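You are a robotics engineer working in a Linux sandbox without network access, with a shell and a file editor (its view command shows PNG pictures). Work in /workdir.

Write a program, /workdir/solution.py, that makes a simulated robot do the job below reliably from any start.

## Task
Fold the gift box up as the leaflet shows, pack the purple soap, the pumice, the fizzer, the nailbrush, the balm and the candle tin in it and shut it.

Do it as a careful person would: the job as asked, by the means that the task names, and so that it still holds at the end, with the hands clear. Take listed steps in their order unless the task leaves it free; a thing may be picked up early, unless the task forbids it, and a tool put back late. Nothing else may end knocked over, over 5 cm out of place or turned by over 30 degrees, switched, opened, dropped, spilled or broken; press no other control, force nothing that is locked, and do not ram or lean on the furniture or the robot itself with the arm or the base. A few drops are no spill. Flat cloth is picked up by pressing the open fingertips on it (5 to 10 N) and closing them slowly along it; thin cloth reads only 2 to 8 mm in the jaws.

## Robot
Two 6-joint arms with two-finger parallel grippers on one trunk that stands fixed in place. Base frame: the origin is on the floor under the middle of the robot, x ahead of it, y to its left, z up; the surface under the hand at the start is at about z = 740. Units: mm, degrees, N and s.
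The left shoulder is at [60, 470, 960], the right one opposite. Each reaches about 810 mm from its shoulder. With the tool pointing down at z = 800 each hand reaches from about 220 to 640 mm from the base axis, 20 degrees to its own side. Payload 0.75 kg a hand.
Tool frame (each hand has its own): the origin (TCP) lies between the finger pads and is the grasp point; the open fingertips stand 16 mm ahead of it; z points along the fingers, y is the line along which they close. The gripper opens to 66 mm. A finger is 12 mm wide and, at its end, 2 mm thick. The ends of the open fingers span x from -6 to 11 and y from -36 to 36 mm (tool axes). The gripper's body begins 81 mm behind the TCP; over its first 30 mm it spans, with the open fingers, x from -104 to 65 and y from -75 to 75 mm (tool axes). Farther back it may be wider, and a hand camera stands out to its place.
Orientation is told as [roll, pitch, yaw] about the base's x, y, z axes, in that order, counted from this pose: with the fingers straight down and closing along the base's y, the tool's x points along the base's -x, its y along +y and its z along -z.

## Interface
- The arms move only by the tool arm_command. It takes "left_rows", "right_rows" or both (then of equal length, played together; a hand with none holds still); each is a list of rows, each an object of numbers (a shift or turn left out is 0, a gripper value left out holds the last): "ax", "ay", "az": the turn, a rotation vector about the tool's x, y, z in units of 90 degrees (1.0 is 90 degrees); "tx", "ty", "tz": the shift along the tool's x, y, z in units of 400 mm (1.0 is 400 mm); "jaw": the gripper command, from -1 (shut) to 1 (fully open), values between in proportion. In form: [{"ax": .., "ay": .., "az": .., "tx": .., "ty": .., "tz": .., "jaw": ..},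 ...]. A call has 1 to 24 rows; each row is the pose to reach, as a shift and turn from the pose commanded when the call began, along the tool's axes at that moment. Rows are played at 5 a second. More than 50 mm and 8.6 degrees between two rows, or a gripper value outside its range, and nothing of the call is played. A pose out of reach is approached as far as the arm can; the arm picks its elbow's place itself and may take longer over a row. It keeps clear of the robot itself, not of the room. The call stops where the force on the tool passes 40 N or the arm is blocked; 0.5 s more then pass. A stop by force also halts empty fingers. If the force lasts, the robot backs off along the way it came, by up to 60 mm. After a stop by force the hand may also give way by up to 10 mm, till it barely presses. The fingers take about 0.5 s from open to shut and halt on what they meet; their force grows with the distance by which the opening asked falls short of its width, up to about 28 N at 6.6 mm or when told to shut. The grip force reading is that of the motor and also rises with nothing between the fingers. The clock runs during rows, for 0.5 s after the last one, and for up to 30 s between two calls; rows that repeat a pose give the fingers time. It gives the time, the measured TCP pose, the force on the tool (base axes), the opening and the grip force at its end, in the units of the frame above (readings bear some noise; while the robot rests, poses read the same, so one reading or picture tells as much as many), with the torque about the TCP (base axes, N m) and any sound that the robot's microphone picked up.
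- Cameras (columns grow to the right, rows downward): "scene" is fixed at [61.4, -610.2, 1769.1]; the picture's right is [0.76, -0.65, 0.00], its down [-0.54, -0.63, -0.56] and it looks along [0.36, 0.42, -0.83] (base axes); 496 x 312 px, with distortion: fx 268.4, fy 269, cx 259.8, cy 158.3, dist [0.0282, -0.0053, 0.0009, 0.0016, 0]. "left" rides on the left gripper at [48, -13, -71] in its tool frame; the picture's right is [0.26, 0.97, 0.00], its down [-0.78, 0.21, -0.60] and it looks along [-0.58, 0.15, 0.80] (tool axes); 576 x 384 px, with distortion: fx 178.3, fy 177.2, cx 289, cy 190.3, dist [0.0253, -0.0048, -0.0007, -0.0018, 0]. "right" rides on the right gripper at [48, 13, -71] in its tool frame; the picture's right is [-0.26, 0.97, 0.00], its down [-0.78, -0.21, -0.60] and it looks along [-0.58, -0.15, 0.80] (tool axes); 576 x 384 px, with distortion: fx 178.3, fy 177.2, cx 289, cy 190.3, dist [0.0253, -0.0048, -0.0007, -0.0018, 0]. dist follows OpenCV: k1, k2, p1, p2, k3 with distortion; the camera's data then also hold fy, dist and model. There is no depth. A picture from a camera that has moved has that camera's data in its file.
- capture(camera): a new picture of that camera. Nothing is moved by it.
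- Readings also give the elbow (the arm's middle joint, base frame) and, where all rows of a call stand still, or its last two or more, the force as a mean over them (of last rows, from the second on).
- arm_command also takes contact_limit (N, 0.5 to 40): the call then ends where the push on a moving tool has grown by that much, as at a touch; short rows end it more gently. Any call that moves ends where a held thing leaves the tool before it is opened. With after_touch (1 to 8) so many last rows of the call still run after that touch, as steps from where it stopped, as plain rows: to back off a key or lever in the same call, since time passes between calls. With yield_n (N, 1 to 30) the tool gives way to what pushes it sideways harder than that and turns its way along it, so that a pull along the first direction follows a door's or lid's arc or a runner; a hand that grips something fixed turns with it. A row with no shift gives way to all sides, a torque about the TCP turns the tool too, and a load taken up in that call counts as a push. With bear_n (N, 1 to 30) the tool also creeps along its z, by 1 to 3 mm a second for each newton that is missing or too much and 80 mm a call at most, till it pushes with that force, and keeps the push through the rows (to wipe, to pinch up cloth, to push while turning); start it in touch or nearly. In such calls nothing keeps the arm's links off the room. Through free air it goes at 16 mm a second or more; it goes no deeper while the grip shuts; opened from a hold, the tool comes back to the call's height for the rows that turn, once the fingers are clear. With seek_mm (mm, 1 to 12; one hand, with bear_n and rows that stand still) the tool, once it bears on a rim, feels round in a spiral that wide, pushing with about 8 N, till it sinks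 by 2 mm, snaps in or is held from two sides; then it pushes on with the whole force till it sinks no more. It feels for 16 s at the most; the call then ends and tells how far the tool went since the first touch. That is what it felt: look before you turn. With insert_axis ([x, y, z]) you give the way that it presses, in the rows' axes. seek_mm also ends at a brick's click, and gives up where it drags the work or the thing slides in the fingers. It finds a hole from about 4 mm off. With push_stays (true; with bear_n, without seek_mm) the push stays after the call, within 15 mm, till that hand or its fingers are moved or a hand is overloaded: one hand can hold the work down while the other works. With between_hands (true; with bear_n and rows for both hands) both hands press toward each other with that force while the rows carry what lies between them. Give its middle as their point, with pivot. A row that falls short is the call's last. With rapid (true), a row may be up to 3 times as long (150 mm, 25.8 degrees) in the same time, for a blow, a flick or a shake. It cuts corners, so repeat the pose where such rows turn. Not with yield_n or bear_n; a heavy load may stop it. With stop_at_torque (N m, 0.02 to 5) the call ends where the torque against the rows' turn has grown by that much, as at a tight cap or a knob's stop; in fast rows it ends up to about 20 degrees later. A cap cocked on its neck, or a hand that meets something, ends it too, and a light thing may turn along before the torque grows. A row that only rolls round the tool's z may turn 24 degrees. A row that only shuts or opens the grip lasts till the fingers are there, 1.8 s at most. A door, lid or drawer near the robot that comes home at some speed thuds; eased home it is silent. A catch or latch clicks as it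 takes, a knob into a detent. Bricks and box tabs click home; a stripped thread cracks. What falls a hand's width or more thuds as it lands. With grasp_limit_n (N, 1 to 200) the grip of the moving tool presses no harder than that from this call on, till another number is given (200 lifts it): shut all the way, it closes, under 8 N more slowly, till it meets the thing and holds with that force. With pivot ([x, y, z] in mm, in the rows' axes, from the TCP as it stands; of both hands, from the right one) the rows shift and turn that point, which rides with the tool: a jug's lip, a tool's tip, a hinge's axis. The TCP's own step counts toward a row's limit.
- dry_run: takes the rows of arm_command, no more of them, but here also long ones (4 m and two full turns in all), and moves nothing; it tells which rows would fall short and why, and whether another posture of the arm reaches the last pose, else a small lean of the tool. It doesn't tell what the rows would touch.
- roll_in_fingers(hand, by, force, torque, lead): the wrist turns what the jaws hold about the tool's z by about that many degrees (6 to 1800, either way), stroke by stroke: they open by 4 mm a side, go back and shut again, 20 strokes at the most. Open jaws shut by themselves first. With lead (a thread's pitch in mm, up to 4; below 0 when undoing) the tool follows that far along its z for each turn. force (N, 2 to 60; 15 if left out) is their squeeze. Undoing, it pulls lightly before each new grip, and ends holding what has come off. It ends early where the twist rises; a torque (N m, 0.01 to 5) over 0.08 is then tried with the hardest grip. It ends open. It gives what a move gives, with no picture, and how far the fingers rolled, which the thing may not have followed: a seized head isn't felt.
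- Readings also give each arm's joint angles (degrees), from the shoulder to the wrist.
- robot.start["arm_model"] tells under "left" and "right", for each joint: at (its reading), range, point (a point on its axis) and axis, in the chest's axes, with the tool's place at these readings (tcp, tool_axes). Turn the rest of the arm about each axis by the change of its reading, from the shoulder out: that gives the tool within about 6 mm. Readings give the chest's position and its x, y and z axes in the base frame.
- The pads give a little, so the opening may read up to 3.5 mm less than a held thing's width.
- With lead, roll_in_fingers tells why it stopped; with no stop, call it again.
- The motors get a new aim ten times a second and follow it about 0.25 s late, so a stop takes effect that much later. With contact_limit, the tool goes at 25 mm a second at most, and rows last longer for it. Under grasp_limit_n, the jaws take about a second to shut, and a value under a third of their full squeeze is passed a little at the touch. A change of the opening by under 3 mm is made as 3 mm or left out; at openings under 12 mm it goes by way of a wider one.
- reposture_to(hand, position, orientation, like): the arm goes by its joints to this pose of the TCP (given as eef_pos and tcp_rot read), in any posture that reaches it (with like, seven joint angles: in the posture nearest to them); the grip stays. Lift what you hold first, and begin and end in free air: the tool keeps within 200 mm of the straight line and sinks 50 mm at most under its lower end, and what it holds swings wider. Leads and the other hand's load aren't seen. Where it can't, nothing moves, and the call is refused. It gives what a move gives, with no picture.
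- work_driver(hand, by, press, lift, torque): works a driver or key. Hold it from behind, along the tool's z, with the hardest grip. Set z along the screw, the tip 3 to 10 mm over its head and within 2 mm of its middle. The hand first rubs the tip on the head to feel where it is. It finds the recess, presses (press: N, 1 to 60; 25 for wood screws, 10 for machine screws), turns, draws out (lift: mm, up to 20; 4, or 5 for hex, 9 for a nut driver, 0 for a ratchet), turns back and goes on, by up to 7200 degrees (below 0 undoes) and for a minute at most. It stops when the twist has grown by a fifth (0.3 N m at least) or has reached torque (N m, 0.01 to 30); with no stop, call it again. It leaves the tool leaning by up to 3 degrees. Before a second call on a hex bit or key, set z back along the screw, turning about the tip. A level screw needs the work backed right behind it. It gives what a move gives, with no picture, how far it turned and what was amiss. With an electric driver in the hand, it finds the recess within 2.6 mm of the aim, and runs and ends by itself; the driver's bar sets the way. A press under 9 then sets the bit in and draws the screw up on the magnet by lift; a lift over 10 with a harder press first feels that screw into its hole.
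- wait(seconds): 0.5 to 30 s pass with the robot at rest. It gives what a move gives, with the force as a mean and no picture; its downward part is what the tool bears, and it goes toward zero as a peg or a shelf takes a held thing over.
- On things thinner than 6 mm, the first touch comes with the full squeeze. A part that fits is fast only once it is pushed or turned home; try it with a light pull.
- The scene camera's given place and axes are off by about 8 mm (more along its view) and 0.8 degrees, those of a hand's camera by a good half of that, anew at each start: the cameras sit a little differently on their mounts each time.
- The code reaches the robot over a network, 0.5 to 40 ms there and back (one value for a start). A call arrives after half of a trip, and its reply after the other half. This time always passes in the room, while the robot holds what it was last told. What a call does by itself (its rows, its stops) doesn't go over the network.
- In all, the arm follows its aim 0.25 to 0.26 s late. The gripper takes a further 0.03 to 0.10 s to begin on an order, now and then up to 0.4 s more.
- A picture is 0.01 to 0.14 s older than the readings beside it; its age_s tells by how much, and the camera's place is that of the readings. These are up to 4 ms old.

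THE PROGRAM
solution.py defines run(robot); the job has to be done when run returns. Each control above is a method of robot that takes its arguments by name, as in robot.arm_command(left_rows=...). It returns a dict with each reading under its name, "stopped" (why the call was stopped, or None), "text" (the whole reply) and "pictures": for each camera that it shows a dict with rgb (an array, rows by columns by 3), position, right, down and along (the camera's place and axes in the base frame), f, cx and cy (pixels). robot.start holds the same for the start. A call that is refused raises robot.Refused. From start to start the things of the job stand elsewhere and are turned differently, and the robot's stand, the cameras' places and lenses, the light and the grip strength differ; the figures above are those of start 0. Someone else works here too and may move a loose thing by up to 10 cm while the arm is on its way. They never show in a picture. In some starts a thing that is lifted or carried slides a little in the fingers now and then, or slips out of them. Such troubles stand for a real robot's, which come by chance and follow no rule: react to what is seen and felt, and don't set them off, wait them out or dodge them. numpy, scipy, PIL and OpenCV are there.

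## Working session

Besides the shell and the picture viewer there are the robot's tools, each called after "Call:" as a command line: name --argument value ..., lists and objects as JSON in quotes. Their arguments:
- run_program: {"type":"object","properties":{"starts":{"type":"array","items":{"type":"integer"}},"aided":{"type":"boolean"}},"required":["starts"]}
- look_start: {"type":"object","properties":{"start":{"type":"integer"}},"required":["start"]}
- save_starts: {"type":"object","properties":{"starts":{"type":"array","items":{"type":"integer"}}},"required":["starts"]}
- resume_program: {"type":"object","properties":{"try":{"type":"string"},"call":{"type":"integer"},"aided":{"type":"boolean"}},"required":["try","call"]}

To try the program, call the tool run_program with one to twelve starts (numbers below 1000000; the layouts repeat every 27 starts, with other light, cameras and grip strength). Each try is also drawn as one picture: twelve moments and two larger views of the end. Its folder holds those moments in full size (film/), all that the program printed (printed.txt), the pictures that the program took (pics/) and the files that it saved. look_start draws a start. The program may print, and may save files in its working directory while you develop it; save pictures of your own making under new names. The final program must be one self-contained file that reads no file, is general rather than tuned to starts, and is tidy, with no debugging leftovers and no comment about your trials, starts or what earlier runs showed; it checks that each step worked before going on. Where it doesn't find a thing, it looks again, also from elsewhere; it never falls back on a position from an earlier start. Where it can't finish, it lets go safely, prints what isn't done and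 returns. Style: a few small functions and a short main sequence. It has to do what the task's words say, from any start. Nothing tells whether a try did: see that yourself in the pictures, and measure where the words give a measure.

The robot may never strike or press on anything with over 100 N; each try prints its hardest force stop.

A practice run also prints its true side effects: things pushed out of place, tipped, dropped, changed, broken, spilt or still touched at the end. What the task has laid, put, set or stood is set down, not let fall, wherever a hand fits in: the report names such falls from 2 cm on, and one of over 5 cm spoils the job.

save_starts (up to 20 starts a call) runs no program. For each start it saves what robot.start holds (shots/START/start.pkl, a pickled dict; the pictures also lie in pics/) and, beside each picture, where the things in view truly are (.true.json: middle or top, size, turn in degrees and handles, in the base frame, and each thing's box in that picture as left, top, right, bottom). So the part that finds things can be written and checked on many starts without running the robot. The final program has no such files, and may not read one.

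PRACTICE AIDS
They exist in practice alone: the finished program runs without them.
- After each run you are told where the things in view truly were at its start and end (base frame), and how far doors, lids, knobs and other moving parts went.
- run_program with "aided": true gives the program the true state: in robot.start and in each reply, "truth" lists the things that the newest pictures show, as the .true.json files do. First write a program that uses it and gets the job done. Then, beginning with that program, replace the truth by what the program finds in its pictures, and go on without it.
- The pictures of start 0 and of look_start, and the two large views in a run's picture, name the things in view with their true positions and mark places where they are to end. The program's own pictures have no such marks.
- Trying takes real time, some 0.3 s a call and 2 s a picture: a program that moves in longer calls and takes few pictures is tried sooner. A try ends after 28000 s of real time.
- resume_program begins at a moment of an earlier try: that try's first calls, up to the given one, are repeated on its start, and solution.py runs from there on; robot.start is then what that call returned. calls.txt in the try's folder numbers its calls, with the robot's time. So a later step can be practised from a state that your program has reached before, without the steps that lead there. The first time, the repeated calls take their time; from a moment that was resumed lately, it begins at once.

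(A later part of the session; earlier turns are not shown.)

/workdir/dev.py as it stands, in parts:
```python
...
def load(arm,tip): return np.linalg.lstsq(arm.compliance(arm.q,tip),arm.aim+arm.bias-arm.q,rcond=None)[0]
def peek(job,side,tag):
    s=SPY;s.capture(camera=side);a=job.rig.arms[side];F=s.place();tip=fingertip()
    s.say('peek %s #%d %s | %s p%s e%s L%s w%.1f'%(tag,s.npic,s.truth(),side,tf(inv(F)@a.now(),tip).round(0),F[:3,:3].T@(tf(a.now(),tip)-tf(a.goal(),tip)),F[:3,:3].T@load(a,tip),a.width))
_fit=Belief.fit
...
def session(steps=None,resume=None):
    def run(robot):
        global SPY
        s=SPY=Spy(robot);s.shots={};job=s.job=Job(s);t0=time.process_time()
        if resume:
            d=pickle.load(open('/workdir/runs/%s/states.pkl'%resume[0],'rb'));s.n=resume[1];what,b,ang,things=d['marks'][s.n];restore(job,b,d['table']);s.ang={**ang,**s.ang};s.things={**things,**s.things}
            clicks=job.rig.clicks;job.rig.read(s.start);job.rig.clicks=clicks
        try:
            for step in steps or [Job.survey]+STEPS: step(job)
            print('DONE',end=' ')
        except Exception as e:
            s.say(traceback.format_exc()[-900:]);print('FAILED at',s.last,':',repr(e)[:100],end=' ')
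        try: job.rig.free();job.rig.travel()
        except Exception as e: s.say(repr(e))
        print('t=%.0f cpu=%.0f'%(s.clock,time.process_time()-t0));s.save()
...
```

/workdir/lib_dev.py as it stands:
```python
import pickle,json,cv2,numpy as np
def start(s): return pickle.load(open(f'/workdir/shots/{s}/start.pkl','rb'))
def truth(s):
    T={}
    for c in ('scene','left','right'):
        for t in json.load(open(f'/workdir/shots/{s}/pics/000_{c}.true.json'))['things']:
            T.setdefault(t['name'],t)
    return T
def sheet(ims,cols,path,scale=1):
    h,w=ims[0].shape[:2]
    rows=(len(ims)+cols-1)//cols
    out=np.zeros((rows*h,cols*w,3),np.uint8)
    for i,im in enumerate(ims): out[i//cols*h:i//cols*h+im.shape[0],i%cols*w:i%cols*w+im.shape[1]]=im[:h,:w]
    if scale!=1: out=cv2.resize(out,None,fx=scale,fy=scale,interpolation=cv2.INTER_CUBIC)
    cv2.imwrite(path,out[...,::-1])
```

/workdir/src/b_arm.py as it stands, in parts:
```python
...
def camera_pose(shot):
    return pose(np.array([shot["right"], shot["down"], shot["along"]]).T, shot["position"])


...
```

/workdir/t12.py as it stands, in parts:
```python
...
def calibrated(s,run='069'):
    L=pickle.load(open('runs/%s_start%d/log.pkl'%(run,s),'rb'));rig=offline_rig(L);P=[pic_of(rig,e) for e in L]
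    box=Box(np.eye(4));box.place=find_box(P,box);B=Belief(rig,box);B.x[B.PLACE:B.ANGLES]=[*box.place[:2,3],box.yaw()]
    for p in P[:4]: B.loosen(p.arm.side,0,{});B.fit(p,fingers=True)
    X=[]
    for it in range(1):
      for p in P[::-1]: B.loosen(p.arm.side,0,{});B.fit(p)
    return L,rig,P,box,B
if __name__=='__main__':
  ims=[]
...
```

Call:
run_program --starts '[0,18,21,22,26,9,19,12]' --aided true

```text
start 0: the program ran to its end; ended at 227 s after 172 calls; force stops 0; side effects: nailbrush was let fall 4 cm into its place; picture: runs/070_start0/film.png
truly, at the start (base frame, mm): gift box middle [390.0, 13.0, 741.0], turned 12.0 degrees; purple soap middle [550.0, 255.0, 750.0], turned 81.0 degrees; gift box inside top [389.0, 14.0, 743.0], turned 12.0 degrees; pumice middle [572.0, 496.0, 750.0], turned 145.0 degrees; fizzer middle [681.0, -171.0, 749.0], turned 29.0 degrees; nailbrush middle [674.0, -369.0, 751.0], turned 100.0 degrees; balm middle [423.0, 543.0, 749.0], turned 128.0 degrees; candle tin middle [529.0, -372.0, 749.0], turned -107.0 degrees; gift box left back ear middle [256.0, 104.0, 741.0], turned to 0.0 degrees (shut 90.0, open 0.0); gift box back wall middle [365.0, 127.0, 741.0], turned to -0.0 degrees (shut 90.0, open 0.0); gift box left lid wing middle [242.0, 219.0, 741.0], turned to 0.0 degrees (shut 90.0, open 0.0); gift box left side middle [280.0, -11.0, 741.0], turned to 0.0 degrees (shut 90.0, open 0.0); gift box lid middle [342.0, 237.0, 741.0], turned to 0.0 degrees (shut 90.0, open 0.0); gift box right back ear middle [475.0, 150.0, 741.0], turned to 0.0 degrees (shut 90.0, open 0.0); gift box right lid wing middle [441.0, 261.0, 741.0], turned to 0.0 degrees (shut 90.0, open 0.0); gift box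 lid flap middle [320.0, 342.0, 741.0], turned to 0.0 degrees (shut 90.0, open 0.0)
truly, at the end (base frame, mm): gift box middle [390.0, 13.0, 741.0], turned 12.0 degrees; purple soap middle [550.0, 255.0, 750.0], turned 81.0 degrees; gift box inside top [389.0, 14.0, 743.0], turned 12.0 degrees; pumice middle [572.0, 496.0, 750.0], turned 145.0 degrees; fizzer middle [624.0, -496.0, 749.0], turned 0.0 degrees; nailbrush middle [762.0, -397.0, 751.0], turned 12.0 degrees; balm middle [423.0, 543.0, 749.0], turned 128.0 degrees; candle tin middle [529.0, -372.0, 749.0], turned -107.0 degrees; gift box lid flap middle [320.0, 342.0, 741.0], turned to 0.0 degrees (shut 90.0, open 0.0); gift box right lid wing middle [441.0, 261.0, 741.0], turned to 0.0 degrees (shut 90.0, open 0.0); gift box lid middle [342.0, 237.0, 741.0], turned to 0.0 degrees (shut 90.0, open 0.0); gift box left lid wing middle [242.0, 219.0, 741.0], turned to 0.0 degrees (shut 90.0, open 0.0); gift box right back ear middle [475.0, 150.0, 741.0], turned to 0.0 degrees (shut 90.0, open 0.0); gift box back wall middle [365.0, 127.0, 741.0], turned to -0.0 degrees (shut 90.0, open 0.0); gift box inner wall middle [426.0, -158.0, 741.0], turned to 0.0 degrees (shut 90.0, open 0.0); gift box left back ear middle [256.0, 104.0, 741.0], turned to 0.0 degrees (shut 90.0, open 0.0)
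truly, parts that move: gift box left back ear turns from 90 (shut) to 0 (open) degrees: 0 at the start, 0 to 0 on the way, 0 at the end; gift box back wall turns from 90 (shut) to 0 (open) degrees: -0 at the start, -0 to -0 on the way, -0 at the end; gift box left lid wing turns from 90 (shut) to 0 (open) degrees: 0 at the start, 0 to 0 on the way, 0 at the end; gift box left side turns from 90 (shut) to 0 (open) degrees: 0 at the start, 0 to 0 on the way, 0 at the end; gift box lid turns from 90 (shut) to 0 (open) degrees: 0 at the start, 0 to 0 on the way, 0 at the end; gift box right back ear turns from 90 (shut) to 0 (open) degrees: 0 at the start, 0 to 0 on the way, 0 at the end; gift box right lid wing turns from 90 (shut) to 0 (open) degrees: 0 at the start, 0 to 0 on the way, 0 at the end; gift box lid flap turns from 90 (shut) to 0 (open) degrees: 0 at the start, 0 to 0 on the way, 0 at the end
FAILED at put aside nailbrush : Trouble('could not put aside the nailbrush') t=227 cpu=12

start 18: the program ran to its end; ended at 906 s after 535 calls; force stops 0; side effects: none; picture: runs/070_start18/film.png
truly, at the start (base frame, mm): gift box middle [355.0, -141.0, 741.0], turned -26.0 degrees; purple soap middle [362.0, 283.0, 750.0], turned 112.0 degrees; gift box inside top [356.0, -139.0, 743.0], turned -26.0 degrees; pumice middle [413.0, 460.0, 750.0], turned -154.0 degrees; fizzer middle [421.0, -385.0, 749.0], turned -157.0 degrees; nailbrush middle [686.0, -296.0, 751.0], turned -33.0 degrees; balm middle [444.0, 265.0, 749.0], turned 26.0 degrees; candle tin middle [540.0, -451.0, 749.0], turned -148.0 degrees; gift box left lid wing middle [367.0, 113.0, 741.0], turned to 0.0 degrees (shut 90.0, open 0.0); gift box left back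 ear middle [307.0, 14.0, 741.0], turned to 0.0 degrees (shut 90.0, open 0.0); gift box lid middle [457.0, 65.0, 741.0], turned to 0.0 degrees (shut 90.0, open 0.0); gift box front wall middle [303.0, -246.0, 741.0], turned to -0.0 degrees (shut 90.0, open 0.0); gift box back wall middle [407.0, -35.0, 741.0], turned to -0.0 degrees (shut 90.0, open 0.0); gift box wall top middle [291.0, -272.0, 741.0], turned to -0.0 degrees (shut 90.0, open 0.0); gift box right front ear middle [404.0, -296.0, 741.0], turned to -0.0 degrees (shut 90.0, open 0.0); gift box inner wall middle [278.0, -297.0, 741.0], turned to 0.0 degrees (shut 90.0, open 0.0)
truly, at the end (base frame, mm): gift box middle [402.0, -45.0, 742.0], turned 0.0 degrees; purple soap middle [281.0, 512.0, 750.0], turned 158.0 degrees; gift box inside top [402.0, -43.0, 743.0], turned 0.0 degrees; pumice middle [401.0, 495.0, 750.0], turned -152.0 degrees; fizzer middle [628.0, -514.0, 749.0], turned -175.0 degrees; nailbrush middle [389.0, -514.0, 751.0], turned -53.0 degrees; balm middle [542.0, 496.0, 749.0], turned 58.0 degrees; candle tin middle [540.0, -451.0, 749.0], turned -148.0 degrees; gift box lid flap middle [403.0, 292.0, 742.0], turned to 0.5 degrees (shut 90.0, open 0.0); gift box wall top middle [402.0, -169.0, 784.0], turned to 32.1 degrees (shut 90.0, open 0.0); gift box inner wall middle [402.0, -147.0, 798.0], turned to 74.1 degrees (shut 90.0, open 0.0); gift box lid middle [403.0, 184.0, 741.0], turned to 0.0 degrees (shut 90.0, open 0.0); gift box front wall middle [402.0, -153.0, 761.0], turned to 50.5 degrees (shut 90.0, open 0.0); gift box right lid wing middle [505.0, 187.0, 742.0], turned to 1.2 degrees (shut 90.0, open 0.0); gift box left lid wing middle [301.0, 188.0, 742.0], turned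 to 1.3 degrees (shut 90.0, open 0.0); gift box left front ear middle [345.0, -134.0, 767.0], turned to 88.6 degrees (shut 90.0, open 0.0)
truly, parts that move: gift box left lid wing turns from 90 (shut) to 0 (open) degrees: 0 at the start, 0 to 1.4 on the way, 1.3 at the end; gift box left back ear turns from 90 (shut) to 0 (open) degrees: 0 at the start, -43 to 153.6 on the way, 88.6 at the end; gift box lid turns from 90 (shut) to 0 (open) degrees: 0 at the start, -0.2 to 0.2 on the way, 0 at the end; gift box front wall turns from 90 (shut) to 0 (open) degrees: -0 at the start, -0.2 to 90.6 on the way, 50.5 at the end; gift box back wall turns from 90 (shut) to 0 (open) degrees: -0 at the start, -0.7 to 1.4 on the way, -0.1 at the end; gift box wall top turns from 90 (shut) to 0 (open) degrees: -0 at the start, -0.8 to 59.6 on the way, 32.1 at the end; gift box right front ear turns from 90 (shut) to 0 (open) degrees: -0 at the start, -31.5 to 154.7 on the way, 88.3 at the end; gift box inner wall turns from 90 (shut) to 0 (open) degrees: 0 at the start, 0 to 131 on the way, 74.1 at the end
FAILED at roll the front wall : Trouble('could not roll the front wall') t=906 cpu=32

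start 21: the program ran to its end; ended at 123 s after 109 calls; force stops 0; side effects: none; picture: runs/070_start21/film.png
truly, at the start (base frame, mm): gift box middle [377.0, -8.0, 741.0], turned -22.0 degrees; purple soap middle [313.0, 397.0, 750.0], turned 128.0 degrees; gift box inside top [377.0, -7.0, 743.0], turned -22.0 degrees; pumice middle [436.0, 478.0, 750.0], turned -94.0 degrees; fizzer middle [411.0, -372.0, 749.0], turned -151.0 degrees; nailbrush middle [730.0, -330.0, 751.0], turned 152.0 degrees; balm middle [648.0, 357.0, 749.0], turned 151.0 degrees; candle tin middle [653.0, -510.0, 749.0], turned -152.0 degrees; gift box left back ear middle [317.0, 142.0, 741.0], turned to 0.0 degrees (shut 90.0, open 0.0); gift box left lid wing middle [370.0, 246.0, 741.0], turned to 0.0 degrees (shut 90.0, open 0.0); gift box back wall middle [421.0, 100.0, 741.0], turned to -0.0 degrees (shut 90.0, open 0.0); gift box lid middle [463.0, 204.0, 741.0], turned to 0.0 degrees (shut 90.0, open 0.0); gift box wall top middle [321.0, -144.0, 741.0], turned to -0.0 degrees (shut 90.0, open 0.0); gift box inner wall middle [311.0, -170.0, 741.0], turned to 0.0 degrees (shut 90.0, open 0.0); gift box front wall middle [332.0, -117.0, 741.0], turned to -0.0 degrees (shut 90.0, open 0.0); gift box right front ear middle [436.0, -159.0, 741.0], turned to -0.0 degrees (shut 90.0, open 0.0)
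truly, at the end (base frame, mm): gift box middle [377.0, -8.0, 741.0], turned -22.0 degrees; purple soap middle [313.0, 397.0, 750.0], turned 128.0 degrees; gift box inside top [377.0, -7.0, 743.0], turned -22.0 degrees; pumice middle [436.0, 478.0, 750.0], turned -94.0 degrees; nailbrush middle [730.0, -330.0, 751.0], turned 152.0 degrees; balm middle [648.0, 357.0, 749.0], turned 151.0 degrees; candle tin middle [653.0, -510.0, 749.0], turned -152.0 degrees; gift box left lid wing middle [370.0, 246.0, 741.0], turned to 0.0 degrees (shut 90.0, open 0.0); gift box lid flap middle [504.0, 303.0, 741.0], turned to 0.0 degrees (shut 90.0, open 0.0); gift box lid middle [463.0, 204.0, 741.0], turned to 0.0 degrees (shut 90.0, open 0.0); gift box left back ear middle [317.0, 142.0, 741.0], turned to 0.0 degrees (shut 90.0, open 0.0); gift box right lid wing middle [559.0, 169.0, 741.0], turned to 0.0 degrees (shut 90.0, open 0.0); gift box back wall middle [421.0, 100.0, 741.0], turned to -0.0 degrees (shut 90.0, open 0.0)
truly, parts that move: gift box left back ear turns from 90 (shut) to 0 (open) degrees: 0 at the start, 0 to 0 on the way, 0 at the end; gift box left lid wing turns from 90 (shut) to 0 (open) degrees: 0 at the start, 0 to 0 on the way, 0 at the end; gift box back wall turns from 90 (shut) to 0 (open) degrees: -0 at the start, -0 to -0 on the way, -0 at the end; gift box lid turns from 90 (shut) to 0 (open) degrees: 0 at the start, 0 to 0 on the way, 0 at the end; gift box wall top turns from 90 (shut) to 0 (open) degrees: -0 at the start, -0 to -0 on the way, -0 at the end; gift box inner wall turns from 90 (shut) to 0 (open) degrees: 0 at the start, 0 to 0 on the way, 0 at the end; gift box front wall turns from 90 (shut) to 0 (open) degrees: -0 at the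 start, -0 to -0 on the way, -0 at the end; gift box right front ear turns from 90 (shut) to 0 (open) degrees: -0 at the start, -0 to -0 on the way, -0 at the end
FAILED at put aside nailbrush : Trouble('could not put aside the nailbrush') t=123 cpu=11

start 22: the program ran to its end; ended at 191 s after 161 calls; force stops 0; side effects: none; picture: runs/070_start22/film.png
truly, at the start (base frame, mm): gift box middle [478.0, -2.0, 741.0], turned 16.0 degrees; purple soap middle [373.0, 434.0, 750.0], turned 21.0 degrees; gift box inside top [477.0, -1.0, 743.0], turned 16.0 degrees; pumice middle [659.0, 154.0, 750.0], turned 66.0 degrees; fizzer middle [483.0, -289.0, 749.0], turned -60.0 degrees; nailbrush middle [493.0, -457.0, 751.0], turned 162.0 degrees; balm middle [668.0, 279.0, 749.0], turned -42.0 degrees; candle tin middle [612.0, -432.0, 749.0], turned -168.0 degrees; gift box left front ear middle [402.0, -146.0, 741.0], turned to -0.0 degrees (shut 90.0, open 0.0); gift box inner wall middle [525.0, -170.0, 741.0], turned to 0.0 degrees (shut 90.0, open 0.0); gift box wall top middle [517.0, -143.0, 741.0], turned to -0.0 degrees (shut 90.0, open 0.0); gift box front wall middle [509.0, -115.0, 741.0], turned to -0.0 degrees (shut 90.0, open 0.0); gift box left side middle [370.0, -33.0, 741.0], turned to 0.0 degrees (shut 90.0, open 0.0); gift box right front ear middle [617.0, -85.0, 741.0], turned to -0.0 degrees (shut 90.0, open 0.0); gift box right side middle [586.0, 28.0, 741.0], turned to 0.0 degrees (shut 90.0, open 0.0); gift box left back ear middle [338.0, 80.0, 741.0], turned to 0.0 degrees (shut 90.0, open 0.0)
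truly, at the end (base frame, mm): gift box middle [478.0, -2.0, 741.0], turned 16.0 degrees; purple soap middle [373.0, 434.0, 750.0], turned 21.0 degrees; gift box inside top [477.0, -1.0, 743.0], turned 16.0 degrees; pumice middle [659.0, 154.0, 750.0], turned 66.0 degrees; fizzer middle [483.0, -289.0, 749.0], turned -60.0 degrees; nailbrush middle [493.0, -457.0, 751.0], turned 162.0 degrees; balm middle [623.0, 494.0, 749.0], turned -24.0 degrees; candle tin middle [612.0, -432.0, 749.0], turned -168.0 degrees; gift box lid flap middle [387.0, 322.0, 741.0], turned to 0.0 degrees (shut 90.0, open 0.0); gift box lid middle [416.0, 219.0, 741.0], turned to 0.0 degrees (shut 90.0, open 0.0); gift box right lid wing middle [513.0, 249.0, 741.0], turned to 0.0 degrees (shut 90.0, open 0.0); gift box left lid wing middle [317.0, 194.0, 741.0], turned to 0.0 degrees (shut 90.0, open 0.0); gift box left front ear middle [402.0, -146.0, 741.0], turned to -0.0 degrees (shut 90.0, open 0.0); gift box back wall middle [446.0, 111.0, 741.0], turned to -0.0 degrees (shut 90.0, open 0.0); gift box inner wall middle [525.0, -170.0, 741.0], turned to 0.0 degrees (shut 90.0, open 0.0); gift box right back ear middle [554.0, 140.0, 741.0], turned to 0.0 degrees (shut 90.0, open 0.0)
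truly, parts that move: gift box left front ear turns from 90 (shut) to 0 (open) degrees: -0 at the start, -0 to -0 on the way, -0 at the end; gift box inner wall turns from 90 (shut) to 0 (open) degrees: 0 at the start, 0 to 0 on the way, 0 at the end; gift box wall top turns from 90 (shut) to 0 (open) degrees: -0 at the start, -0 to -0 on the way, -0 at the end; gift box front wall turns from 90 (shut) to 0 (open) degrees: -0 at the start, -0 to -0 on the way, -0 at the end; gift box left side turns from 90 (shut) to 0 (open) degrees: 0 at the start, 0 to 0 on the way, 0 at the end; gift box right front ear turns from 90 (shut) to 0 (open) degrees: -0 at the start, -0 to -0 on the way, -0 at the end; gift box right side turns from 90 (shut) to 0 (open) degrees: 0 at the start, 0 to 0 on the way, 0 at the end; gift box left back ear turns from 90 (shut) to 0 (open) degrees: 0 at the start, 0 to 0 on the way, 0 at the end
FAILED at put aside pumice : Trouble('could not put aside the pumice') t=191 cpu=14

start 26: the program ran to its end; ended at 1227 s after 749 calls; force stops 0; side effects: none; picture: runs/070_start26/film.png
truly, at the start (base frame, mm): gift box middle [421.0, -27.0, 741.0], turned -172.0 degrees; purple soap middle [391.0, 335.0, 750.0], turned -131.0 degrees; gift box inside top [421.0, -29.0, 743.0], turned -172.0 degrees; pumice middle [683.0, 271.0, 750.0], turned 43.0 degrees; fizzer middle [328.0, -386.0, 749.0], turned -83.0 degrees; nailbrush middle [516.0, -476.0, 751.0], turned -75.0 degrees; balm middle [490.0, 450.0, 749.0], turned -41.0 degrees; candle tin middle [612.0, -482.0, 749.0], turned -34.0 degrees; gift box right back ear middle [327.0, -159.0, 741.0], turned to 0.0 degrees (shut 90.0, open 0.0); gift box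 right front ear middle [293.0, 73.0, 741.0], turned to -0.0 degrees (shut 90.0, open 0.0); gift box wall top middle [399.0, 117.0, 741.0], turned to -0.0 degrees (shut 90.0, open 0.0); gift box inner wall middle [395.0, 145.0, 741.0], turned to 0.0 degrees (shut 90.0, open 0.0); gift box back wall middle [438.0, -143.0, 741.0], turned to -0.0 degrees (shut 90.0, open 0.0); gift box right lid wing middle [354.0, -272.0, 741.0], turned to 0.0 degrees (shut 90.0, open 0.0); gift box front wall middle [404.0, 89.0, 741.0], turned to -0.0 degrees (shut 90.0, open 0.0); gift box lid middle [454.0, -254.0, 741.0], turned to 0.0 degrees (shut 90.0, open 0.0)
truly, at the end (base frame, mm): gift box middle [356.0, -25.0, 742.0], turned -179.0 degrees; purple soap middle [350.0, 497.0, 750.0], turned -102.0 degrees; gift box inside top [356.0, -27.0, 743.0], turned -179.0 degrees; fizzer middle [318.0, -511.0, 749.0], turned -109.0 degrees; nailbrush middle [516.0, -476.0, 751.0], turned -75.0 degrees; candle tin middle [612.0, -482.0, 749.0], turned -34.0 degrees; gift box lid flap middle [360.0, -362.0, 741.0], turned to 0.0 degrees (shut 90.0, open 0.0); gift box left lid wing middle [460.0, -257.0, 742.0], turned to 0.7 degrees (shut 90.0, open 0.0); gift box lid middle [358.0, -254.0, 741.0], turned to 0.0 degrees (shut 90.0, open 0.0); gift box right lid wing middle [257.0, -259.0, 742.0], turned to 0.7 degrees (shut 90.0, open 0.0); gift box inner wall middle [354.0, 148.0, 750.0], turned to 18.3 degrees (shut 90.0, open 0.0); gift box left back ear middle [416.0, -113.0, 769.0], turned to 89.9 degrees (shut 90.0, open 0.0); gift box left front ear middle [449.0, 93.0, 767.0], turned to -13.2 degrees (shut 90.0, open 0.0); gift box back wall middle [357.0, -142.0, 741.0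], turned to -0.0 degrees (shut 90.0, open 0.0); gift box wall top middle [354.0, 121.0, 742.0], turned to 0.8 degrees (shut 90.0, open 0.0); gift box right back ear middle [298.0, -114.0, 767.0], turned to 89.0 degrees (shut 90.0, open 0.0)
truly, parts that move: gift box right back ear turns from 90 (shut) to 0 (open) degrees: 0 at the start, -62.7 to 153.7 on the way, 89 at the end; gift box right front ear turns from 90 (shut) to 0 (open) degrees: -0 at the start, -65 to -0 on the way, -33.1 at the end; gift box wall top turns from 90 (shut) to 0 (open) degrees: -0 at the start, -0.8 to 4.3 on the way, 0.8 at the end; gift box inner wall turns from 90 (shut) to 0 (open) degrees: 0 at the start, 0 to 47.3 on the way, 18.3 at the end; gift box back wall turns from 90 (shut) to 0 (open) degrees: -0 at the start, -0.7 to 1 on the way, -0 at the end; gift box right lid wing turns from 90 (shut) to 0 (open) degrees: 0 at the start, 0 to 0.9 on the way, 0.7 at the end; gift box front wall turns from 90 (shut) to 0 (open) degrees: -0 at the start, -0.6 to 0.7 on the way, -0 at the end; gift box lid turns from 90 (shut) to 0 (open) degrees: 0 at the start, -0.1 to 0.2 on the way, 0 at the end
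FAILED at fold in the front ear+ : Trouble('could not fold in the front ear+') t=1227 cpu=41

start 9: the program ran to its end; ended at 269 s after 189 calls; force stops 1, the hardest at 40 N; side effects: gift box is still touched; picture: runs/070_start9/film.png
truly, at the start (base frame, mm): gift box middle [394.0, 148.0, 741.0], turned 150.0 degrees; purple soap middle [615.0, 486.0, 750.0], turned -102.0 degrees; gift box inside top [393.0, 146.0, 743.0], turned 150.0 degrees; pumice middle [519.0, 473.0, 750.0], turned -13.0 degrees; fizzer middle [464.0, -285.0, 749.0], turned 152.0 degrees; nailbrush middle [241.0, -308.0, 751.0], turned -153.0 degrees; balm middle [713.0, 289.0, 749.0], turned -41.0 degrees; candle tin middle [337.0, -308.0, 749.0], turned -41.0 degrees; gift box lid middle [281.0, -52.0, 741.0], turned to 0.0 degrees (shut 90.0, open 0.0); gift box left lid wing middle [368.0, -105.0, 741.0], turned to 0.0 degrees (shut 90.0, open 0.0); gift box lid flap middle [228.0, -145.0, 741.0], turned to 0.0 degrees (shut 90.0, open 0.0); gift box right front ear middle [354.0, 305.0, 741.0], turned to -0.0 degrees (shut 90.0, open 0.0); gift box right lid wing middle [190.0, -4.0, 741.0], turned to 0.0 degrees (shut 90.0, open 0.0); gift box right side middle [296.0, 203.0, 741.0], turned to 0.0 degrees (shut 90.0, open 0.0); gift box back wall middle [336.0, 46.0, 741.0], turned to -0.0 degrees (shut 90.0, open 0.0); gift box front wall middle [451.0, 250.0, 741.0], turned to -0.0 degrees (shut 90.0, open 0.0)
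truly, at the end (base frame, mm): gift box middle [293.0, 85.0, 803.0], turned -142.0 degrees; purple soap middle [615.0, 486.0, 750.0], turned -102.0 degrees; gift box inside top [294.0, 83.0, 804.0], turned -142.0 degrees; pumice middle [519.0, 473.0, 750.0], turned -13.0 degrees; fizzer middle [468.0, -487.0, 749.0], turned 125.0 degrees; nailbrush middle [289.0, -489.0, 751.0], turned 163.0 degrees; balm middle [394.0, 516.0, 749.0], turned -17.0 degrees; candle tin middle [608.0, -487.0, 749.0], turned -73.0 degrees; gift box left front ear middle [314.0, 245.0, 818.0], turned to 0.1 degrees (shut 90.0, open 0.0); gift box left side middle [382.0, 152.0, 791.0], turned to 6.4 degrees (shut 90.0, open 0.0); gift box inner wall middle [194.0, 223.0, 844.0], turned to 0.3 degrees (shut 90.0, open 0.0); gift box wall top middle [210.0, 200.0, 837.0], turned to 0.5 degrees (shut 90.0, open 0.0); gift box front wall middle [226.0, 177.0, 830.0], turned to 0.8 degrees (shut 90.0, open 0.0); gift box lid flap middle [491.0, -182.0, 752.0], turned to 1.3 degrees (shut 90.0, open 0.0); gift box right lid wing middle [349.0, -161.0, 777.0], turned to 0.3 degrees (shut 90.0, open 0.0); gift box lid middle [427.0, -97.0, 764.0], turned to 3.2 degrees (shut 90.0, open 0.0)
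truly, parts that move: gift box lid turns from 90 (shut) to 0 (open) degrees: 0 at the start, 0 to 3.2 on the way, 3.2 at the end; gift box left lid wing turns from 90 (shut) to 0 (open) degrees: 0 at the start, 0 to 0 on the way, 0 at the end; gift box lid flap turns from 90 (shut) to 0 (open) degrees: 0 at the start, 0 to 1.4 on the way, 1.3 at the end; gift box right front ear turns from 90 (shut) to 0 (open) degrees: -0 at the start, -0.4 to 0.1 on the way, -0.4 at the end; gift box right lid wing turns from 90 (shut) to 0 (open) degrees: 0 at the start, 0 to 0.3 on the way, 0.3 at the end; gift box right side turns from 90 (shut) to 0 (open) degrees: 0 at the start, 0 to 88.5 on the way, 80.4 at the end; gift box back wall turns from 90 (shut) to 0 (open) degrees: -0 at the start, -2.1 to 0.4 on the way, 0.2 at the end; gift box front wall turns from 90 (shut) to 0 (open) degrees: -0 at the start, -0.3 to 0.9 on the way, 0.8 at the end
FAILED at fold up the side- : Trouble('the box is not to be seen') t=269 cpu=13

start 19: the program ran to its end; ended at 872 s after 532 calls; force stops 0; side effects: none; picture: runs/070_start19/film.png
truly, at the start (base frame, mm): gift box middle [409.0, -84.0, 741.0], turned 40.0 degrees; purple soap middle [590.0, 319.0, 750.0], turned -175.0 degrees; gift box inside top [408.0, -83.0, 743.0], turned 40.0 degrees; pumice middle [409.0, 332.0, 750.0], turned 27.0 degrees; fizzer middle [394.0, -422.0, 749.0], turned 0.0 degrees; nailbrush middle [323.0, -370.0, 751.0], turned -123.0 degrees; balm middle [506.0, 321.0, 749.0], turned 164.0 degrees; candle tin middle [525.0, -338.0, 749.0], turned -157.0 degrees; gift box left front ear middle [399.0, -246.0, 741.0], turned to -0.0 degrees (shut 90.0, open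 0.0); gift box left side middle [323.0, -156.0, 741.0], turned to 0.0 degrees (shut 90.0, open 0.0); gift box front wall middle [485.0, -174.0, 741.0], turned to -0.0 degrees (shut 90.0, open 0.0); gift box wall top middle [503.0, -196.0, 741.0], turned to -0.0 degrees (shut 90.0, open 0.0); gift box inner wall middle [522.0, -218.0, 741.0], turned to 0.0 degrees (shut 90.0, open 0.0); gift box left back ear middle [249.0, -67.0, 741.0], turned to 0.0 degrees (shut 90.0, open 0.0); gift box back wall middle [334.0, 6.0, 741.0], turned to -0.0 degrees (shut 90.0, open 0.0); gift box right lid wing middle [338.0, 160.0, 741.0], turned to 0.0 degrees (shut 90.0, open 0.0)
truly, at the end (base frame, mm): gift box middle [489.0, -81.0, 742.0], turned -13.0 degrees; purple soap middle [586.0, 498.0, 750.0], turned -156.0 degrees; gift box inside top [490.0, -80.0, 743.0], turned -13.0 degrees; pumice middle [305.0, 499.0, 750.0], turned 55.0 degrees; fizzer middle [394.0, -422.0, 749.0], turned 0.0 degrees; nailbrush middle [323.0, -370.0, 751.0], turned -123.0 degrees; balm middle [443.0, 495.0, 749.0], turned -173.0 degrees; candle tin middle [525.0, -489.0, 749.0], turned -175.0 degrees; gift box lid flap middle [558.0, 223.0, 797.0], turned to 77.9 degrees (shut 90.0, open 0.0); gift box wall top middle [470.0, -168.0, 793.0], turned to 85.0 degrees (shut 90.0, open 0.0); gift box front wall middle [469.0, -171.0, 767.0], turned to 89.5 degrees (shut 90.0, open 0.0); gift box right front ear middle [526.0, -180.0, 768.0], turned to 89.6 degrees (shut 90.0, open 0.0); gift box inner wall middle [471.0, -164.0, 768.0], turned to 94.1 degrees (shut 90.0, open 0.0); gift box left lid wing middle [442.0, 165.0, 767.0], turned to 23.1 degrees (shut 90.0, open 0.0); gift box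 lid middle [540.0, 141.0, 759.0], turned to 12.3 degrees (shut 90.0, open 0.0); gift box right side middle [574.0, -100.0, 767.0], turned to 89.0 degrees (shut 90.0, open 0.0)
truly, parts that move: gift box left front ear turns from 90 (shut) to 0 (open) degrees: -0 at the start, -38 to 154 on the way, 89.6 at the end; gift box left side turns from 90 (shut) to 0 (open) degrees: 0 at the start, 0 to 151.5 on the way, 89.1 at the end; gift box front wall turns from 90 (shut) to 0 (open) degrees: -0 at the start, -0.3 to 90.6 on the way, 89.5 at the end; gift box wall top turns from 90 (shut) to 0 (open) degrees: -0 at the start, -0.1 to 87.3 on the way, 85 at the end; gift box inner wall turns from 90 (shut) to 0 (open) degrees: 0 at the start, 0 to 130.2 on the way, 94.1 at the end; gift box left back ear turns from 90 (shut) to 0 (open) degrees: 0 at the start, -38.4 to 153.2 on the way, 88.3 at the end; gift box back wall turns from 90 (shut) to 0 (open) degrees: -0 at the start, -2.5 to 1.2 on the way, -0.9 at the end; gift box right lid wing turns from 90 (shut) to 0 (open) degrees: 0 at the start, 0 to 57.2 on the way, 24.8 at the end
FAILED at fold up the wing- : Trouble('the box is not to be seen') t=872 cpu=24

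start 12: the program ran to its end; ended at 1346 s after 796 calls; force stops 1, the hardest at 40 N; side effects: none; picture: runs/070_start12/film.png
truly, at the start (base frame, mm): gift box middle [421.0, -205.0, 741.0], turned 5.0 degrees; purple soap middle [631.0, 183.0, 750.0], turned 120.0 degrees; gift box inside top [421.0, -204.0, 743.0], turned 5.0 degrees; pumice middle [346.0, 228.0, 750.0], turned -105.0 degrees; fizzer middle [316.0, -410.0, 749.0], turned 91.0 degrees; nailbrush middle [387.0, -510.0, 751.0], turned -133.0 degrees; balm middle [587.0, 279.0, 749.0], turned -103.0 degrees; candle tin middle [580.0, -466.0, 749.0], turned 105.0 degrees; gift box left side middle [309.0, -216.0, 741.0], turned to 0.0 degrees (shut 90.0, open 0.0); gift box lid middle [400.0, 23.0, 741.0], turned to 0.0 degrees (shut 90.0, open 0.0); gift box left lid wing middle [298.0, 17.0, 741.0], turned to 0.0 degrees (shut 90.0, open 0.0); gift box left front ear middle [321.0, -333.0, 741.0], turned to -0.0 degrees (shut 90.0, open 0.0); gift box front wall middle [432.0, -322.0, 741.0], turned to -0.0 degrees (shut 90.0, open 0.0); gift box lid flap middle [389.0, 130.0, 741.0], turned to 0.0 degrees (shut 90.0, open 0.0); gift box left back ear middle [299.0, -100.0, 741.0], turned to 0.0 degrees (shut 90.0, open 0.0); gift box wall top middle [435.0, -351.0, 741.0], turned to -0.0 degrees (shut 90.0, open 0.0)
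truly, at the end (base frame, mm): gift box inside top [413.0, -1.0, 743.0], turned -2.0 degrees; gift box wall top middle [409.0, -91.0, 793.0], turned to 87.2 degrees (shut 90.0, open 0.0); gift box front wall middle [409.0, -95.0, 767.0], turned to 89.4 degrees (shut 90.0, open 0.0); gift box back wall middle [416.0, 90.0, 767.0], turned to 87.7 degrees (shut 90.0, open 0.0); gift box inner wall middle [410.0, -87.0, 768.0], turned to 92.0 degrees (shut 90.0, open 0.0); gift box left front ear middle [295.0, -98.0, 767.0], turned to -67.9 degrees (shut 90.0, open 0.0)
truly, parts that move: gift box left side turns from 90 (shut) to 0 (open) degrees: 0 at the start, 0 to 154.4 on the way, 88.4 at the end; gift box lid turns from 90 (shut) to 0 (open) degrees: 0 at the start, -1.3 to 94.4 on the way, 94.4 at the end; gift box left lid wing turns from 90 (shut) to 0 (open) degrees: 0 at the start, 0 to 158.1 on the way, 90 at the end; gift box left front ear turns from 90 (shut) to 0 (open) degrees: -0 at the start, -69.3 to -0 on the way, -67.9 at the end; gift box front wall turns from 90 (shut) to 0 (open) degrees: -0 at the start, -0.2 to 90.7 on the way, 89.4 at the end; gift box lid flap turns from 90 (shut) to 0 (open) degrees: 0 at the start, 0 to 140.2 on the way, 85.3 at the end; gift box left back ear turns from 90 (shut) to 0 (open) degrees: 0 at the start, -48.1 to 152.7 on the way, 90.1 at the end; gift box wall top turns from 90 (shut) to 0 (open) degrees: -0 at the start, -0.6 to 87.8 on the way, 87.2 at the end
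DONE t=1346 cpu=31
```

```bash
cd /workdir; head -62 runs/070_start0/log.txt | cut -c1-150 | grep -v "^ *[0-9]* *[0-9]* fit" ; echo; grep -v " fit " runs/070_start21/log.txt | sed -n 7,14p | cut -c1-150;  echo; grep -v " fit " runs/070_start22/log.txt | sed -n 12,22p | cut -c1-150
```

```text
  43   40 spot pumice ok 0.83 (570,495,150) #20 true (572,496,145) z750 tilt0
  43   40 spot purple soap ok 0.84 (548,257,81) #20 true (550,255,81) z750 tilt0
  43   40 spot balm ok 0.87 (420,543,0) #20 true (423,543,128) z749 tilt0
  43   40 spot nailbrush ok 0.85 (675,-366,99) #20 true (674,-369,100) z751 tilt0
  43   40 spot candle tin ok 0.86 (533,-370,0) #20 true (529,-372,-107) z749 tilt0
  43   40 spot fizzer ok 0.87 (680,-168,0) #20 true (681,-171,29) z749 tilt0
  43   40 == put aside fizzer | box (389,15,12) 
  43   40 score ((54,right))
  45   52 spot fizzer ok 0.81 (680,-167,0) #21 true (681,-171,29) z749 tilt0
  51   60 take fizzer right (300,30,0) level -1.4 w 42.8
  57   69 set fizzer right 2 short 6.1 w 42.8
  60   73 == put aside nailbrush | box (389,15,12) 
  60   73 score ((52,right))
  62   77 spot nailbrush ok 0.78 (672,-367,99) #22 true (674,-369,100) z751 tilt0
  68   86 take nailbrush right (90,0,9) level -2.1 w 21.4
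  69   87 TROUBLE the nailbrush is not in the hand
  74   95 spot nailbrush BAD 0.08 (145,30,90) #23 true (692,-366,100) z751 tilt0
  75   95 spot nailbrush BAD 0.35 (443,-665,0) #24 true (692,-366,100) z751 tilt0
  78   98 spot nailbrush BAD 0.07 (664,660,0) #25 true (692,-366,100) z751 tilt0
  79   98 spot nailbrush ok 0.78 (693,-364,99) #26 true (692,-366,100) z751 tilt0
  79   98 == put aside nailbrush | box (389,15,12) 
  79   98 score ((28,right))
  81  102 spot nailbrush ok 0.76 (690,-363,102) #27 true (692,-366,100) z751 tilt0
  87  111 take nailbrush right (62,-20,9) level -1.7 w 21.1
  88  112 TROUBLE the nailbrush is not in the hand
  93  120 spot nailbrush BAD 0.07 (185,-665,0) #28 true (709,-373,76) z751 tilt0
  94  120 spot nailbrush BAD 0.27 (443,-665,0) #29 true (709,-373,76) z751 tilt0
  97  123 spot nailbrush BAD 0.07 (668,660,0) #30 true (709,-373,76) z751 tilt0
  98  123 spot nailbrush ok 0.80 (712,-370,75) #31 true (709,-373,76) z751 tilt0
  98  123 == put aside nailbrush | box (389,15,12) 
  98  123 score ((39,right))
 100  128 spot nailbrush ok 0.78 (707,-369,75) #32 true (709,-373,76) z751 tilt0
 106  136 take nailbrush right (76,-30,9) level -1.5 w 21.1
 107  138 TROUBLE the nailbrush is not in the hand
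 113  147 spot nailbrush BAD 0.08 (145,30,90) #33 true (727,-378,64) z751 tilt0
 114  147 spot nailbrush BAD 0.29 (441,-665,0) #34 true (727,-378,64) z751 tilt0
 117  150 spot nailbrush BAD 0.07 (664,660,0) #35 true (727,-378,64) z751 tilt0
 118  150 spot nailbrush ok 0.79 (729,-376,66) #36 true (727,-378,64) z751 tilt0
 118  150 == put aside nailbrush | box (389,15,12) 
 118  150 score ((34,right))
 120  155 spot nailbrush ok 0.79 (726,-374,66) #37 true (727,-378,64) z751 tilt0
 126  164 take nailbrush right (76,-30,9) level -2.0 w 25.2

  43   40 == put aside nailbrush | box (370,-6,-22) 
  43   40 score ((49,right))
  46   53 spot nailbrush BAD 0.51 (733,-332,147) #21 true (730,-330,152) z751 tilt0
  46   53 TROUBLE the nailbrush does not lie where it did
  51   62 spot nailbrush BAD 0.10 (258,-25,90) #22 true (730,-330,152) z751 tilt0
  52   62 spot nailbrush BAD 0.08 (345,-289,21) #23 true (730,-330,152) z751 tilt0
  55   64 spot nailbrush BAD 0.07 (656,660,0) #24 true (730,-330,152) z751 tilt0
  56   64 spot nailbrush ok 0.68 (724,-329,156) #25 true (730,-330,152) z751 tilt0

  60   71 == put aside pumice | box (480,-3,16) 
  60   71 score ((8,left))
  63   79 spot pumice BAD 0.48 (660,154,66) #22 true (659,154,66) z750 tilt0
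  63   79 TROUBLE the pumice does not lie where it did
  68   87 spot pumice BAD 0.33 (370,436,135) #23 true (659,154,66) z750 tilt0
  69   87 spot pumice BAD 0.13 (169,-512,120) #24 true (659,154,66) z750 tilt0
  72   90 spot pumice BAD 0.40 (614,487,24) #25 true (659,154,66) z750 tilt0
  73   90 spot pumice BAD 0.07 (854,-425,90) #26 true (659,154,66) z750 tilt0
  76   93 spot pumice BAD 0.47 (659,154,63) #27 true (659,154,66) z750 tilt0
  77   93 spot pumice BAD 0.24 (741,-168,15) #28 true (659,154,66) z750 tilt0
  80   97 spot pumice ok 0.70 (234,245,30) #29 true (659,154,66) z750 tilt0
```

```bash
cd /workdir; echo 9; sed -n '/prise up/,$p' runs/070_start9/log.txt | cut -c1-170 | head -44 | grep -v score; echo 22; grep -v " fit " runs/070_start22/log.txt | sed -n 23,28p | cut -c1-150
```

```text
9
 115  158 == prise up a side | box (395,142,149) 
 118  163 fit check #25 l ok (51, 1) err(2,-6,-1) s+=1~1.6/0
 125  177 lever side+ left (0,0,1) level 1.6 lean 48 w 47.3 drift -6.3 trim 0.0
 126  178 TROUBLE stopped in row 2 (left hand): the force on the tool passed its limit at 40 N (the readings are from after the stop); the commanded pose is now the measu
 130  182 fit review #26 l ok (42, 1) err(2,-3,-1) s+=22~3.8/21
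 136  189 fit review #27 l ok (83, 9) err(1,-7,-1) s+=21~1.4/21
 136  189 == straighten the blank | box (436,120,149) s+=21
 139  193 fit check #28 l ok (51, 1) err(2,-7,-1) s+=21~1.8/21
 143  201 stand side+ left (0,0,1,19) level 0.4 w 2.0
 148  210 fit review #29 l ok (57, 0) err(1,-6,-2) s+=48~2.2/49
 151  215 fit review #30 l ok (89, 1) err(1,-6,-1) s+=49~0.8/49
 151  215 == fold up the side- | box (407,68,179) s+=49
 154  219 fit check #31 l ok (59, 2) err(1,-6,-1) s-=0~1.7/1
 160  231 lever side- left (60,12,1) level 1.2 lean 36 w 35.3 drift -12.7 trim 0.0
 163  235 fit review #32 l BAD BAFFLED (28, 36) err(-4,-0,-6) tilt26 s-=0~9.2/6
 166  239 fit review #33 l BAD BAFFLED (7, 80) err(96,58,-72) tilt33 s+=49~2.2/80 s-=0~9.2/6
 167  239 fit review #34 r BAD BAFFLED (0, 100) err(96,58,-72) tilt33 s+=49~2.2/80 s-=0~9.2/6
 170  243 fit review #35 l BAD BAFFLED (7, 70) err(115,-17,-39) tilt15 s-=0~9.2/6
 171  243 fit review #36 r BAD BAFFLED (9, 76) err(115,-17,-39) tilt15 s-=0~9.2/6
 174  247 fit review #37 l BAD (0, 13) err(114,-17,-39) tilt15 s-=0~9.2/6
 175  247 fit review #38 r BAD (2, 21) err(114,-17,-39) tilt15 s-=0~9.2/6
 178  252 fit review #39 l BAD BAFFLED (10, 60) err(114,-17,-39) tilt15 s-=0~9.2/6
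 179  252 fit review #40 r BAD BAFFLED (7, 71) err(114,-17,-39) tilt15 s-=0~9.2/6
 182  258 fit review #41 l BAD BAFFLED (4, 45) err(114,-17,-39) tilt15 s-=0~9.2/6
 183  258 fit review #42 r BAD BAFFLED (12, 36) err(114,-17,-39) tilt15 s-=0~9.2/6
 187  265 fit review #43 l BAD BAFFLED (5, 61) err(114,-17,-39) tilt15 s-=0~9.2/6
 188  265 fit review #44 r BAD BAFFLED (11, 82) err(114,-17,-39) tilt15 s-=0~9.2/6
 188  265 fit <genexpr> #44 r BAD BAFFLED (16, 65) err(-8,-10,2) tilt15 s-=0~9.2/6
 188  265 fit <genexpr> #43 l BAD (44, 28) err(-8,-10,2) tilt15 s-=0~9.2/6
 188  265 fit <genexpr> #42 r BAD BAFFLED (23, 37) err(-8,-10,2) tilt15 s-=0~9.2/6
 188  265 fit <genexpr> #41 l BAD (40, 22) err(-8,-10,2) tilt15 s-=0~9.2/6
 188  265 fit <genexpr> #40 r BAD BAFFLED (31, 41) err(-8,-10,2) tilt15 s-=0~9.2/6
 188  265 fit <genexpr> #39 l BAD BAFFLED (33, 40) err(-8,-10,2) tilt15 s-=0~9.2/6
 188  265 fit <genexpr> #38 r BAD (8, 3) err(-8,-10,2) tilt15 s-=0~9.2/6
 188  265 fit <genexpr> #37 l BAD (7, 0) err(-8,-10,2) tilt15 s-=0~9.2/6
 188  265 fit <genexpr> #36 r BAD (35, 32) err(-7,-10,2) tilt15 s-=0~9.2/6
 188  265 fit <genexpr> #35 l BAD BAFFLED (38, 40) err(-7,-10,2) tilt15 s-=0~9.2/6
 188  265 fit <genexpr> #34 r BAD BAFFLED (0, 71) err(-26,65,-31) tilt33 s+=49~2.2/80 s-=0~9.2/6
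 188  265 fit <genexpr> #33 l BAD (37, 31) err(-26,65,-31) tilt33 s+=49~2.2/80 s-=0~9.2/6
 188  265 fit <genexpr> #32 l BAD BAFFLED (1, 61) err(-126,7,35) tilt26 s-=0~9.2/6
 188  265 Traceback (most recent call last):
22
  80   97 == put aside pumice | box (480,-3,16) 
  80   97 score ((72,left))
  82  100 spot pumice BAD 0.50 (222,261,27) #30 true (659,154,66) z750 tilt0
  82  100 TROUBLE the pumice does not lie where it did
  87  109 spot pumice BAD 0.33 (371,437,135) #31 true (659,154,66) z750 tilt0
  88  109 spot pumice BAD 0.17 (169,-480,120) #32 true (659,154,66) z750 tilt0
```

```bash
cd /workdir; cat > vw.py <<'E'
"""vw.py run picture-numbers [cols scale]; draws the belief after the fit with 'm' as 5th arg"""
import sys,glob,os
from lib_dev import *
run=glob.glob('runs/%s'%sys.argv[1])[0];L=pickle.load(open(run+'/log.pkl','rb'))['shots'];ims=[]
files=sorted(f for f in glob.glob(run+'/pics/*.png') if not os.path.basename(f).startswith('000_'))
def file_of(i):
    e=L[i]
    for f in files:
        j=f[:-4]+'.json'
        if e['cam'] in f and abs(int(os.path.basename(f).split('_')[0])-e['call'])<4 and os.path.exists(j):
            d=json.load(open(j))
            if np.abs(np.array(d.get('position',d.get('camera',{}).get('position',0)))-e['shot']['position']).max()<.11: best=f; yield abs(int(os.path.basename(f).split('_')[0])-e['call']),f
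if __name__=='__main__':
  for i in eval(sys.argv[2]):
    e=L[i];im=cv2.imread(min(file_of(i))[1])[...,::-1];im=cv2.rotate(im,cv2.ROTATE_180)
    im=(255*(im/255.)**.8).astype(np.uint8);cv2.putText(im,'%d %s c%d'%(i,e['cam'],e['call']),(5,378),0,.6,(255,255,0),1);ims.append(im)
  sheet(ims,int(sys.argv[3]) if len(sys.argv)>3 else 3,'v/a.png',float(sys.argv[4]) if len(sys.argv)>4 else 0.85)
E
ls runs/070_start9/pics | head -8; ls runs/070_start9/pics | wc -l; cat runs/070_start9/pics/$(ls runs/070_start9/pics | grep json | sed -n 9p) | head -c 600; python3 vw.py 070_start9 [31,32,33]; sed -n 122,130p runs/070_start9/calls.txt | cut -c1-200
```

```text
000_left.json
000_left.png
000_right.json
000_right.png
000_scene.json
000_scene.png
006_left.json
006_left.png
94
{"position": [215.9, -401.4, 1045.1], "right": [-0.0782, 0.9969, 0.0038], "down": [0.7898, 0.0597, 0.6105], "along": [0.6083, 0.0508, -0.792], "f": 178.3, "cx": 289.0, "cy": 190.3, "fy": 177.2, "dist": [0.0253, -0.0048, -0.0007, -0.0018, 0], "model": "radial", "age_s": 0.056}122 170.3 s arm_command
123 172.4 s arm_command
124 174.6 s arm_command
125 176.8 s arm_command
126 177.6 s arm_command
127 178.9 s arm_command
128 180.5 s arm_command
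129 181.9 s arm_command
130 181.9 s captureTraceback (most recent call last):
  File "/workdir/vw.py", line 15, in <module>
    e=L[i];im=cv2.imread(min(file_of(i))[1])[...,::-1];im=cv2.rotate(im,cv2.ROTATE_180)
                         ~~~^^^^^^^^^^^^
ValueError: min() iterable argument is empty
```

```bash
cd /workdir; cat > vw.py <<'E'
"""vw.py run picture-numbers [cols scale]"""
import sys,glob,os
from lib_dev import *
def files_of(run): return [None]+sorted((f for f in glob.glob('/workdir/runs/'+run+'/pics/*.png') if not os.path.basename(f).startswith('000_')),key=lambda f:int(os.path.basename(f).split('_')[0]))
if __name__=='__main__':
  ims=[]
  for part in sys.argv[1].split('+'):
    run,ix=part.split(':');F=files_of(run if '_' in run else run.replace('.','_start'))
    for i in eval('['+ix+']'):
      im=cv2.rotate(cv2.imread(F[i])[...,::-1],cv2.ROTATE_180)
      im=(255*(im/255.)**.8).astype(np.uint8);cv2.putText(im,'%s #%d %s'%(run,i,os.path.basename(F[i])[:-4]),(5,378),0,.6,(255,255,0),1);ims.append(im)
  sheet(ims,int(sys.argv[2]) if len(sys.argv)>2 else 3,'v/a.png',float(sys.argv[3]) if len(sys.argv)>3 else 0.75)
E
python3 vw.py 070.9:25,26,31,32+070.22:29,22; grep "^ 126" runs/070_start9/log.txt | cut -c150-
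```

```text
pose is now the measured one
```

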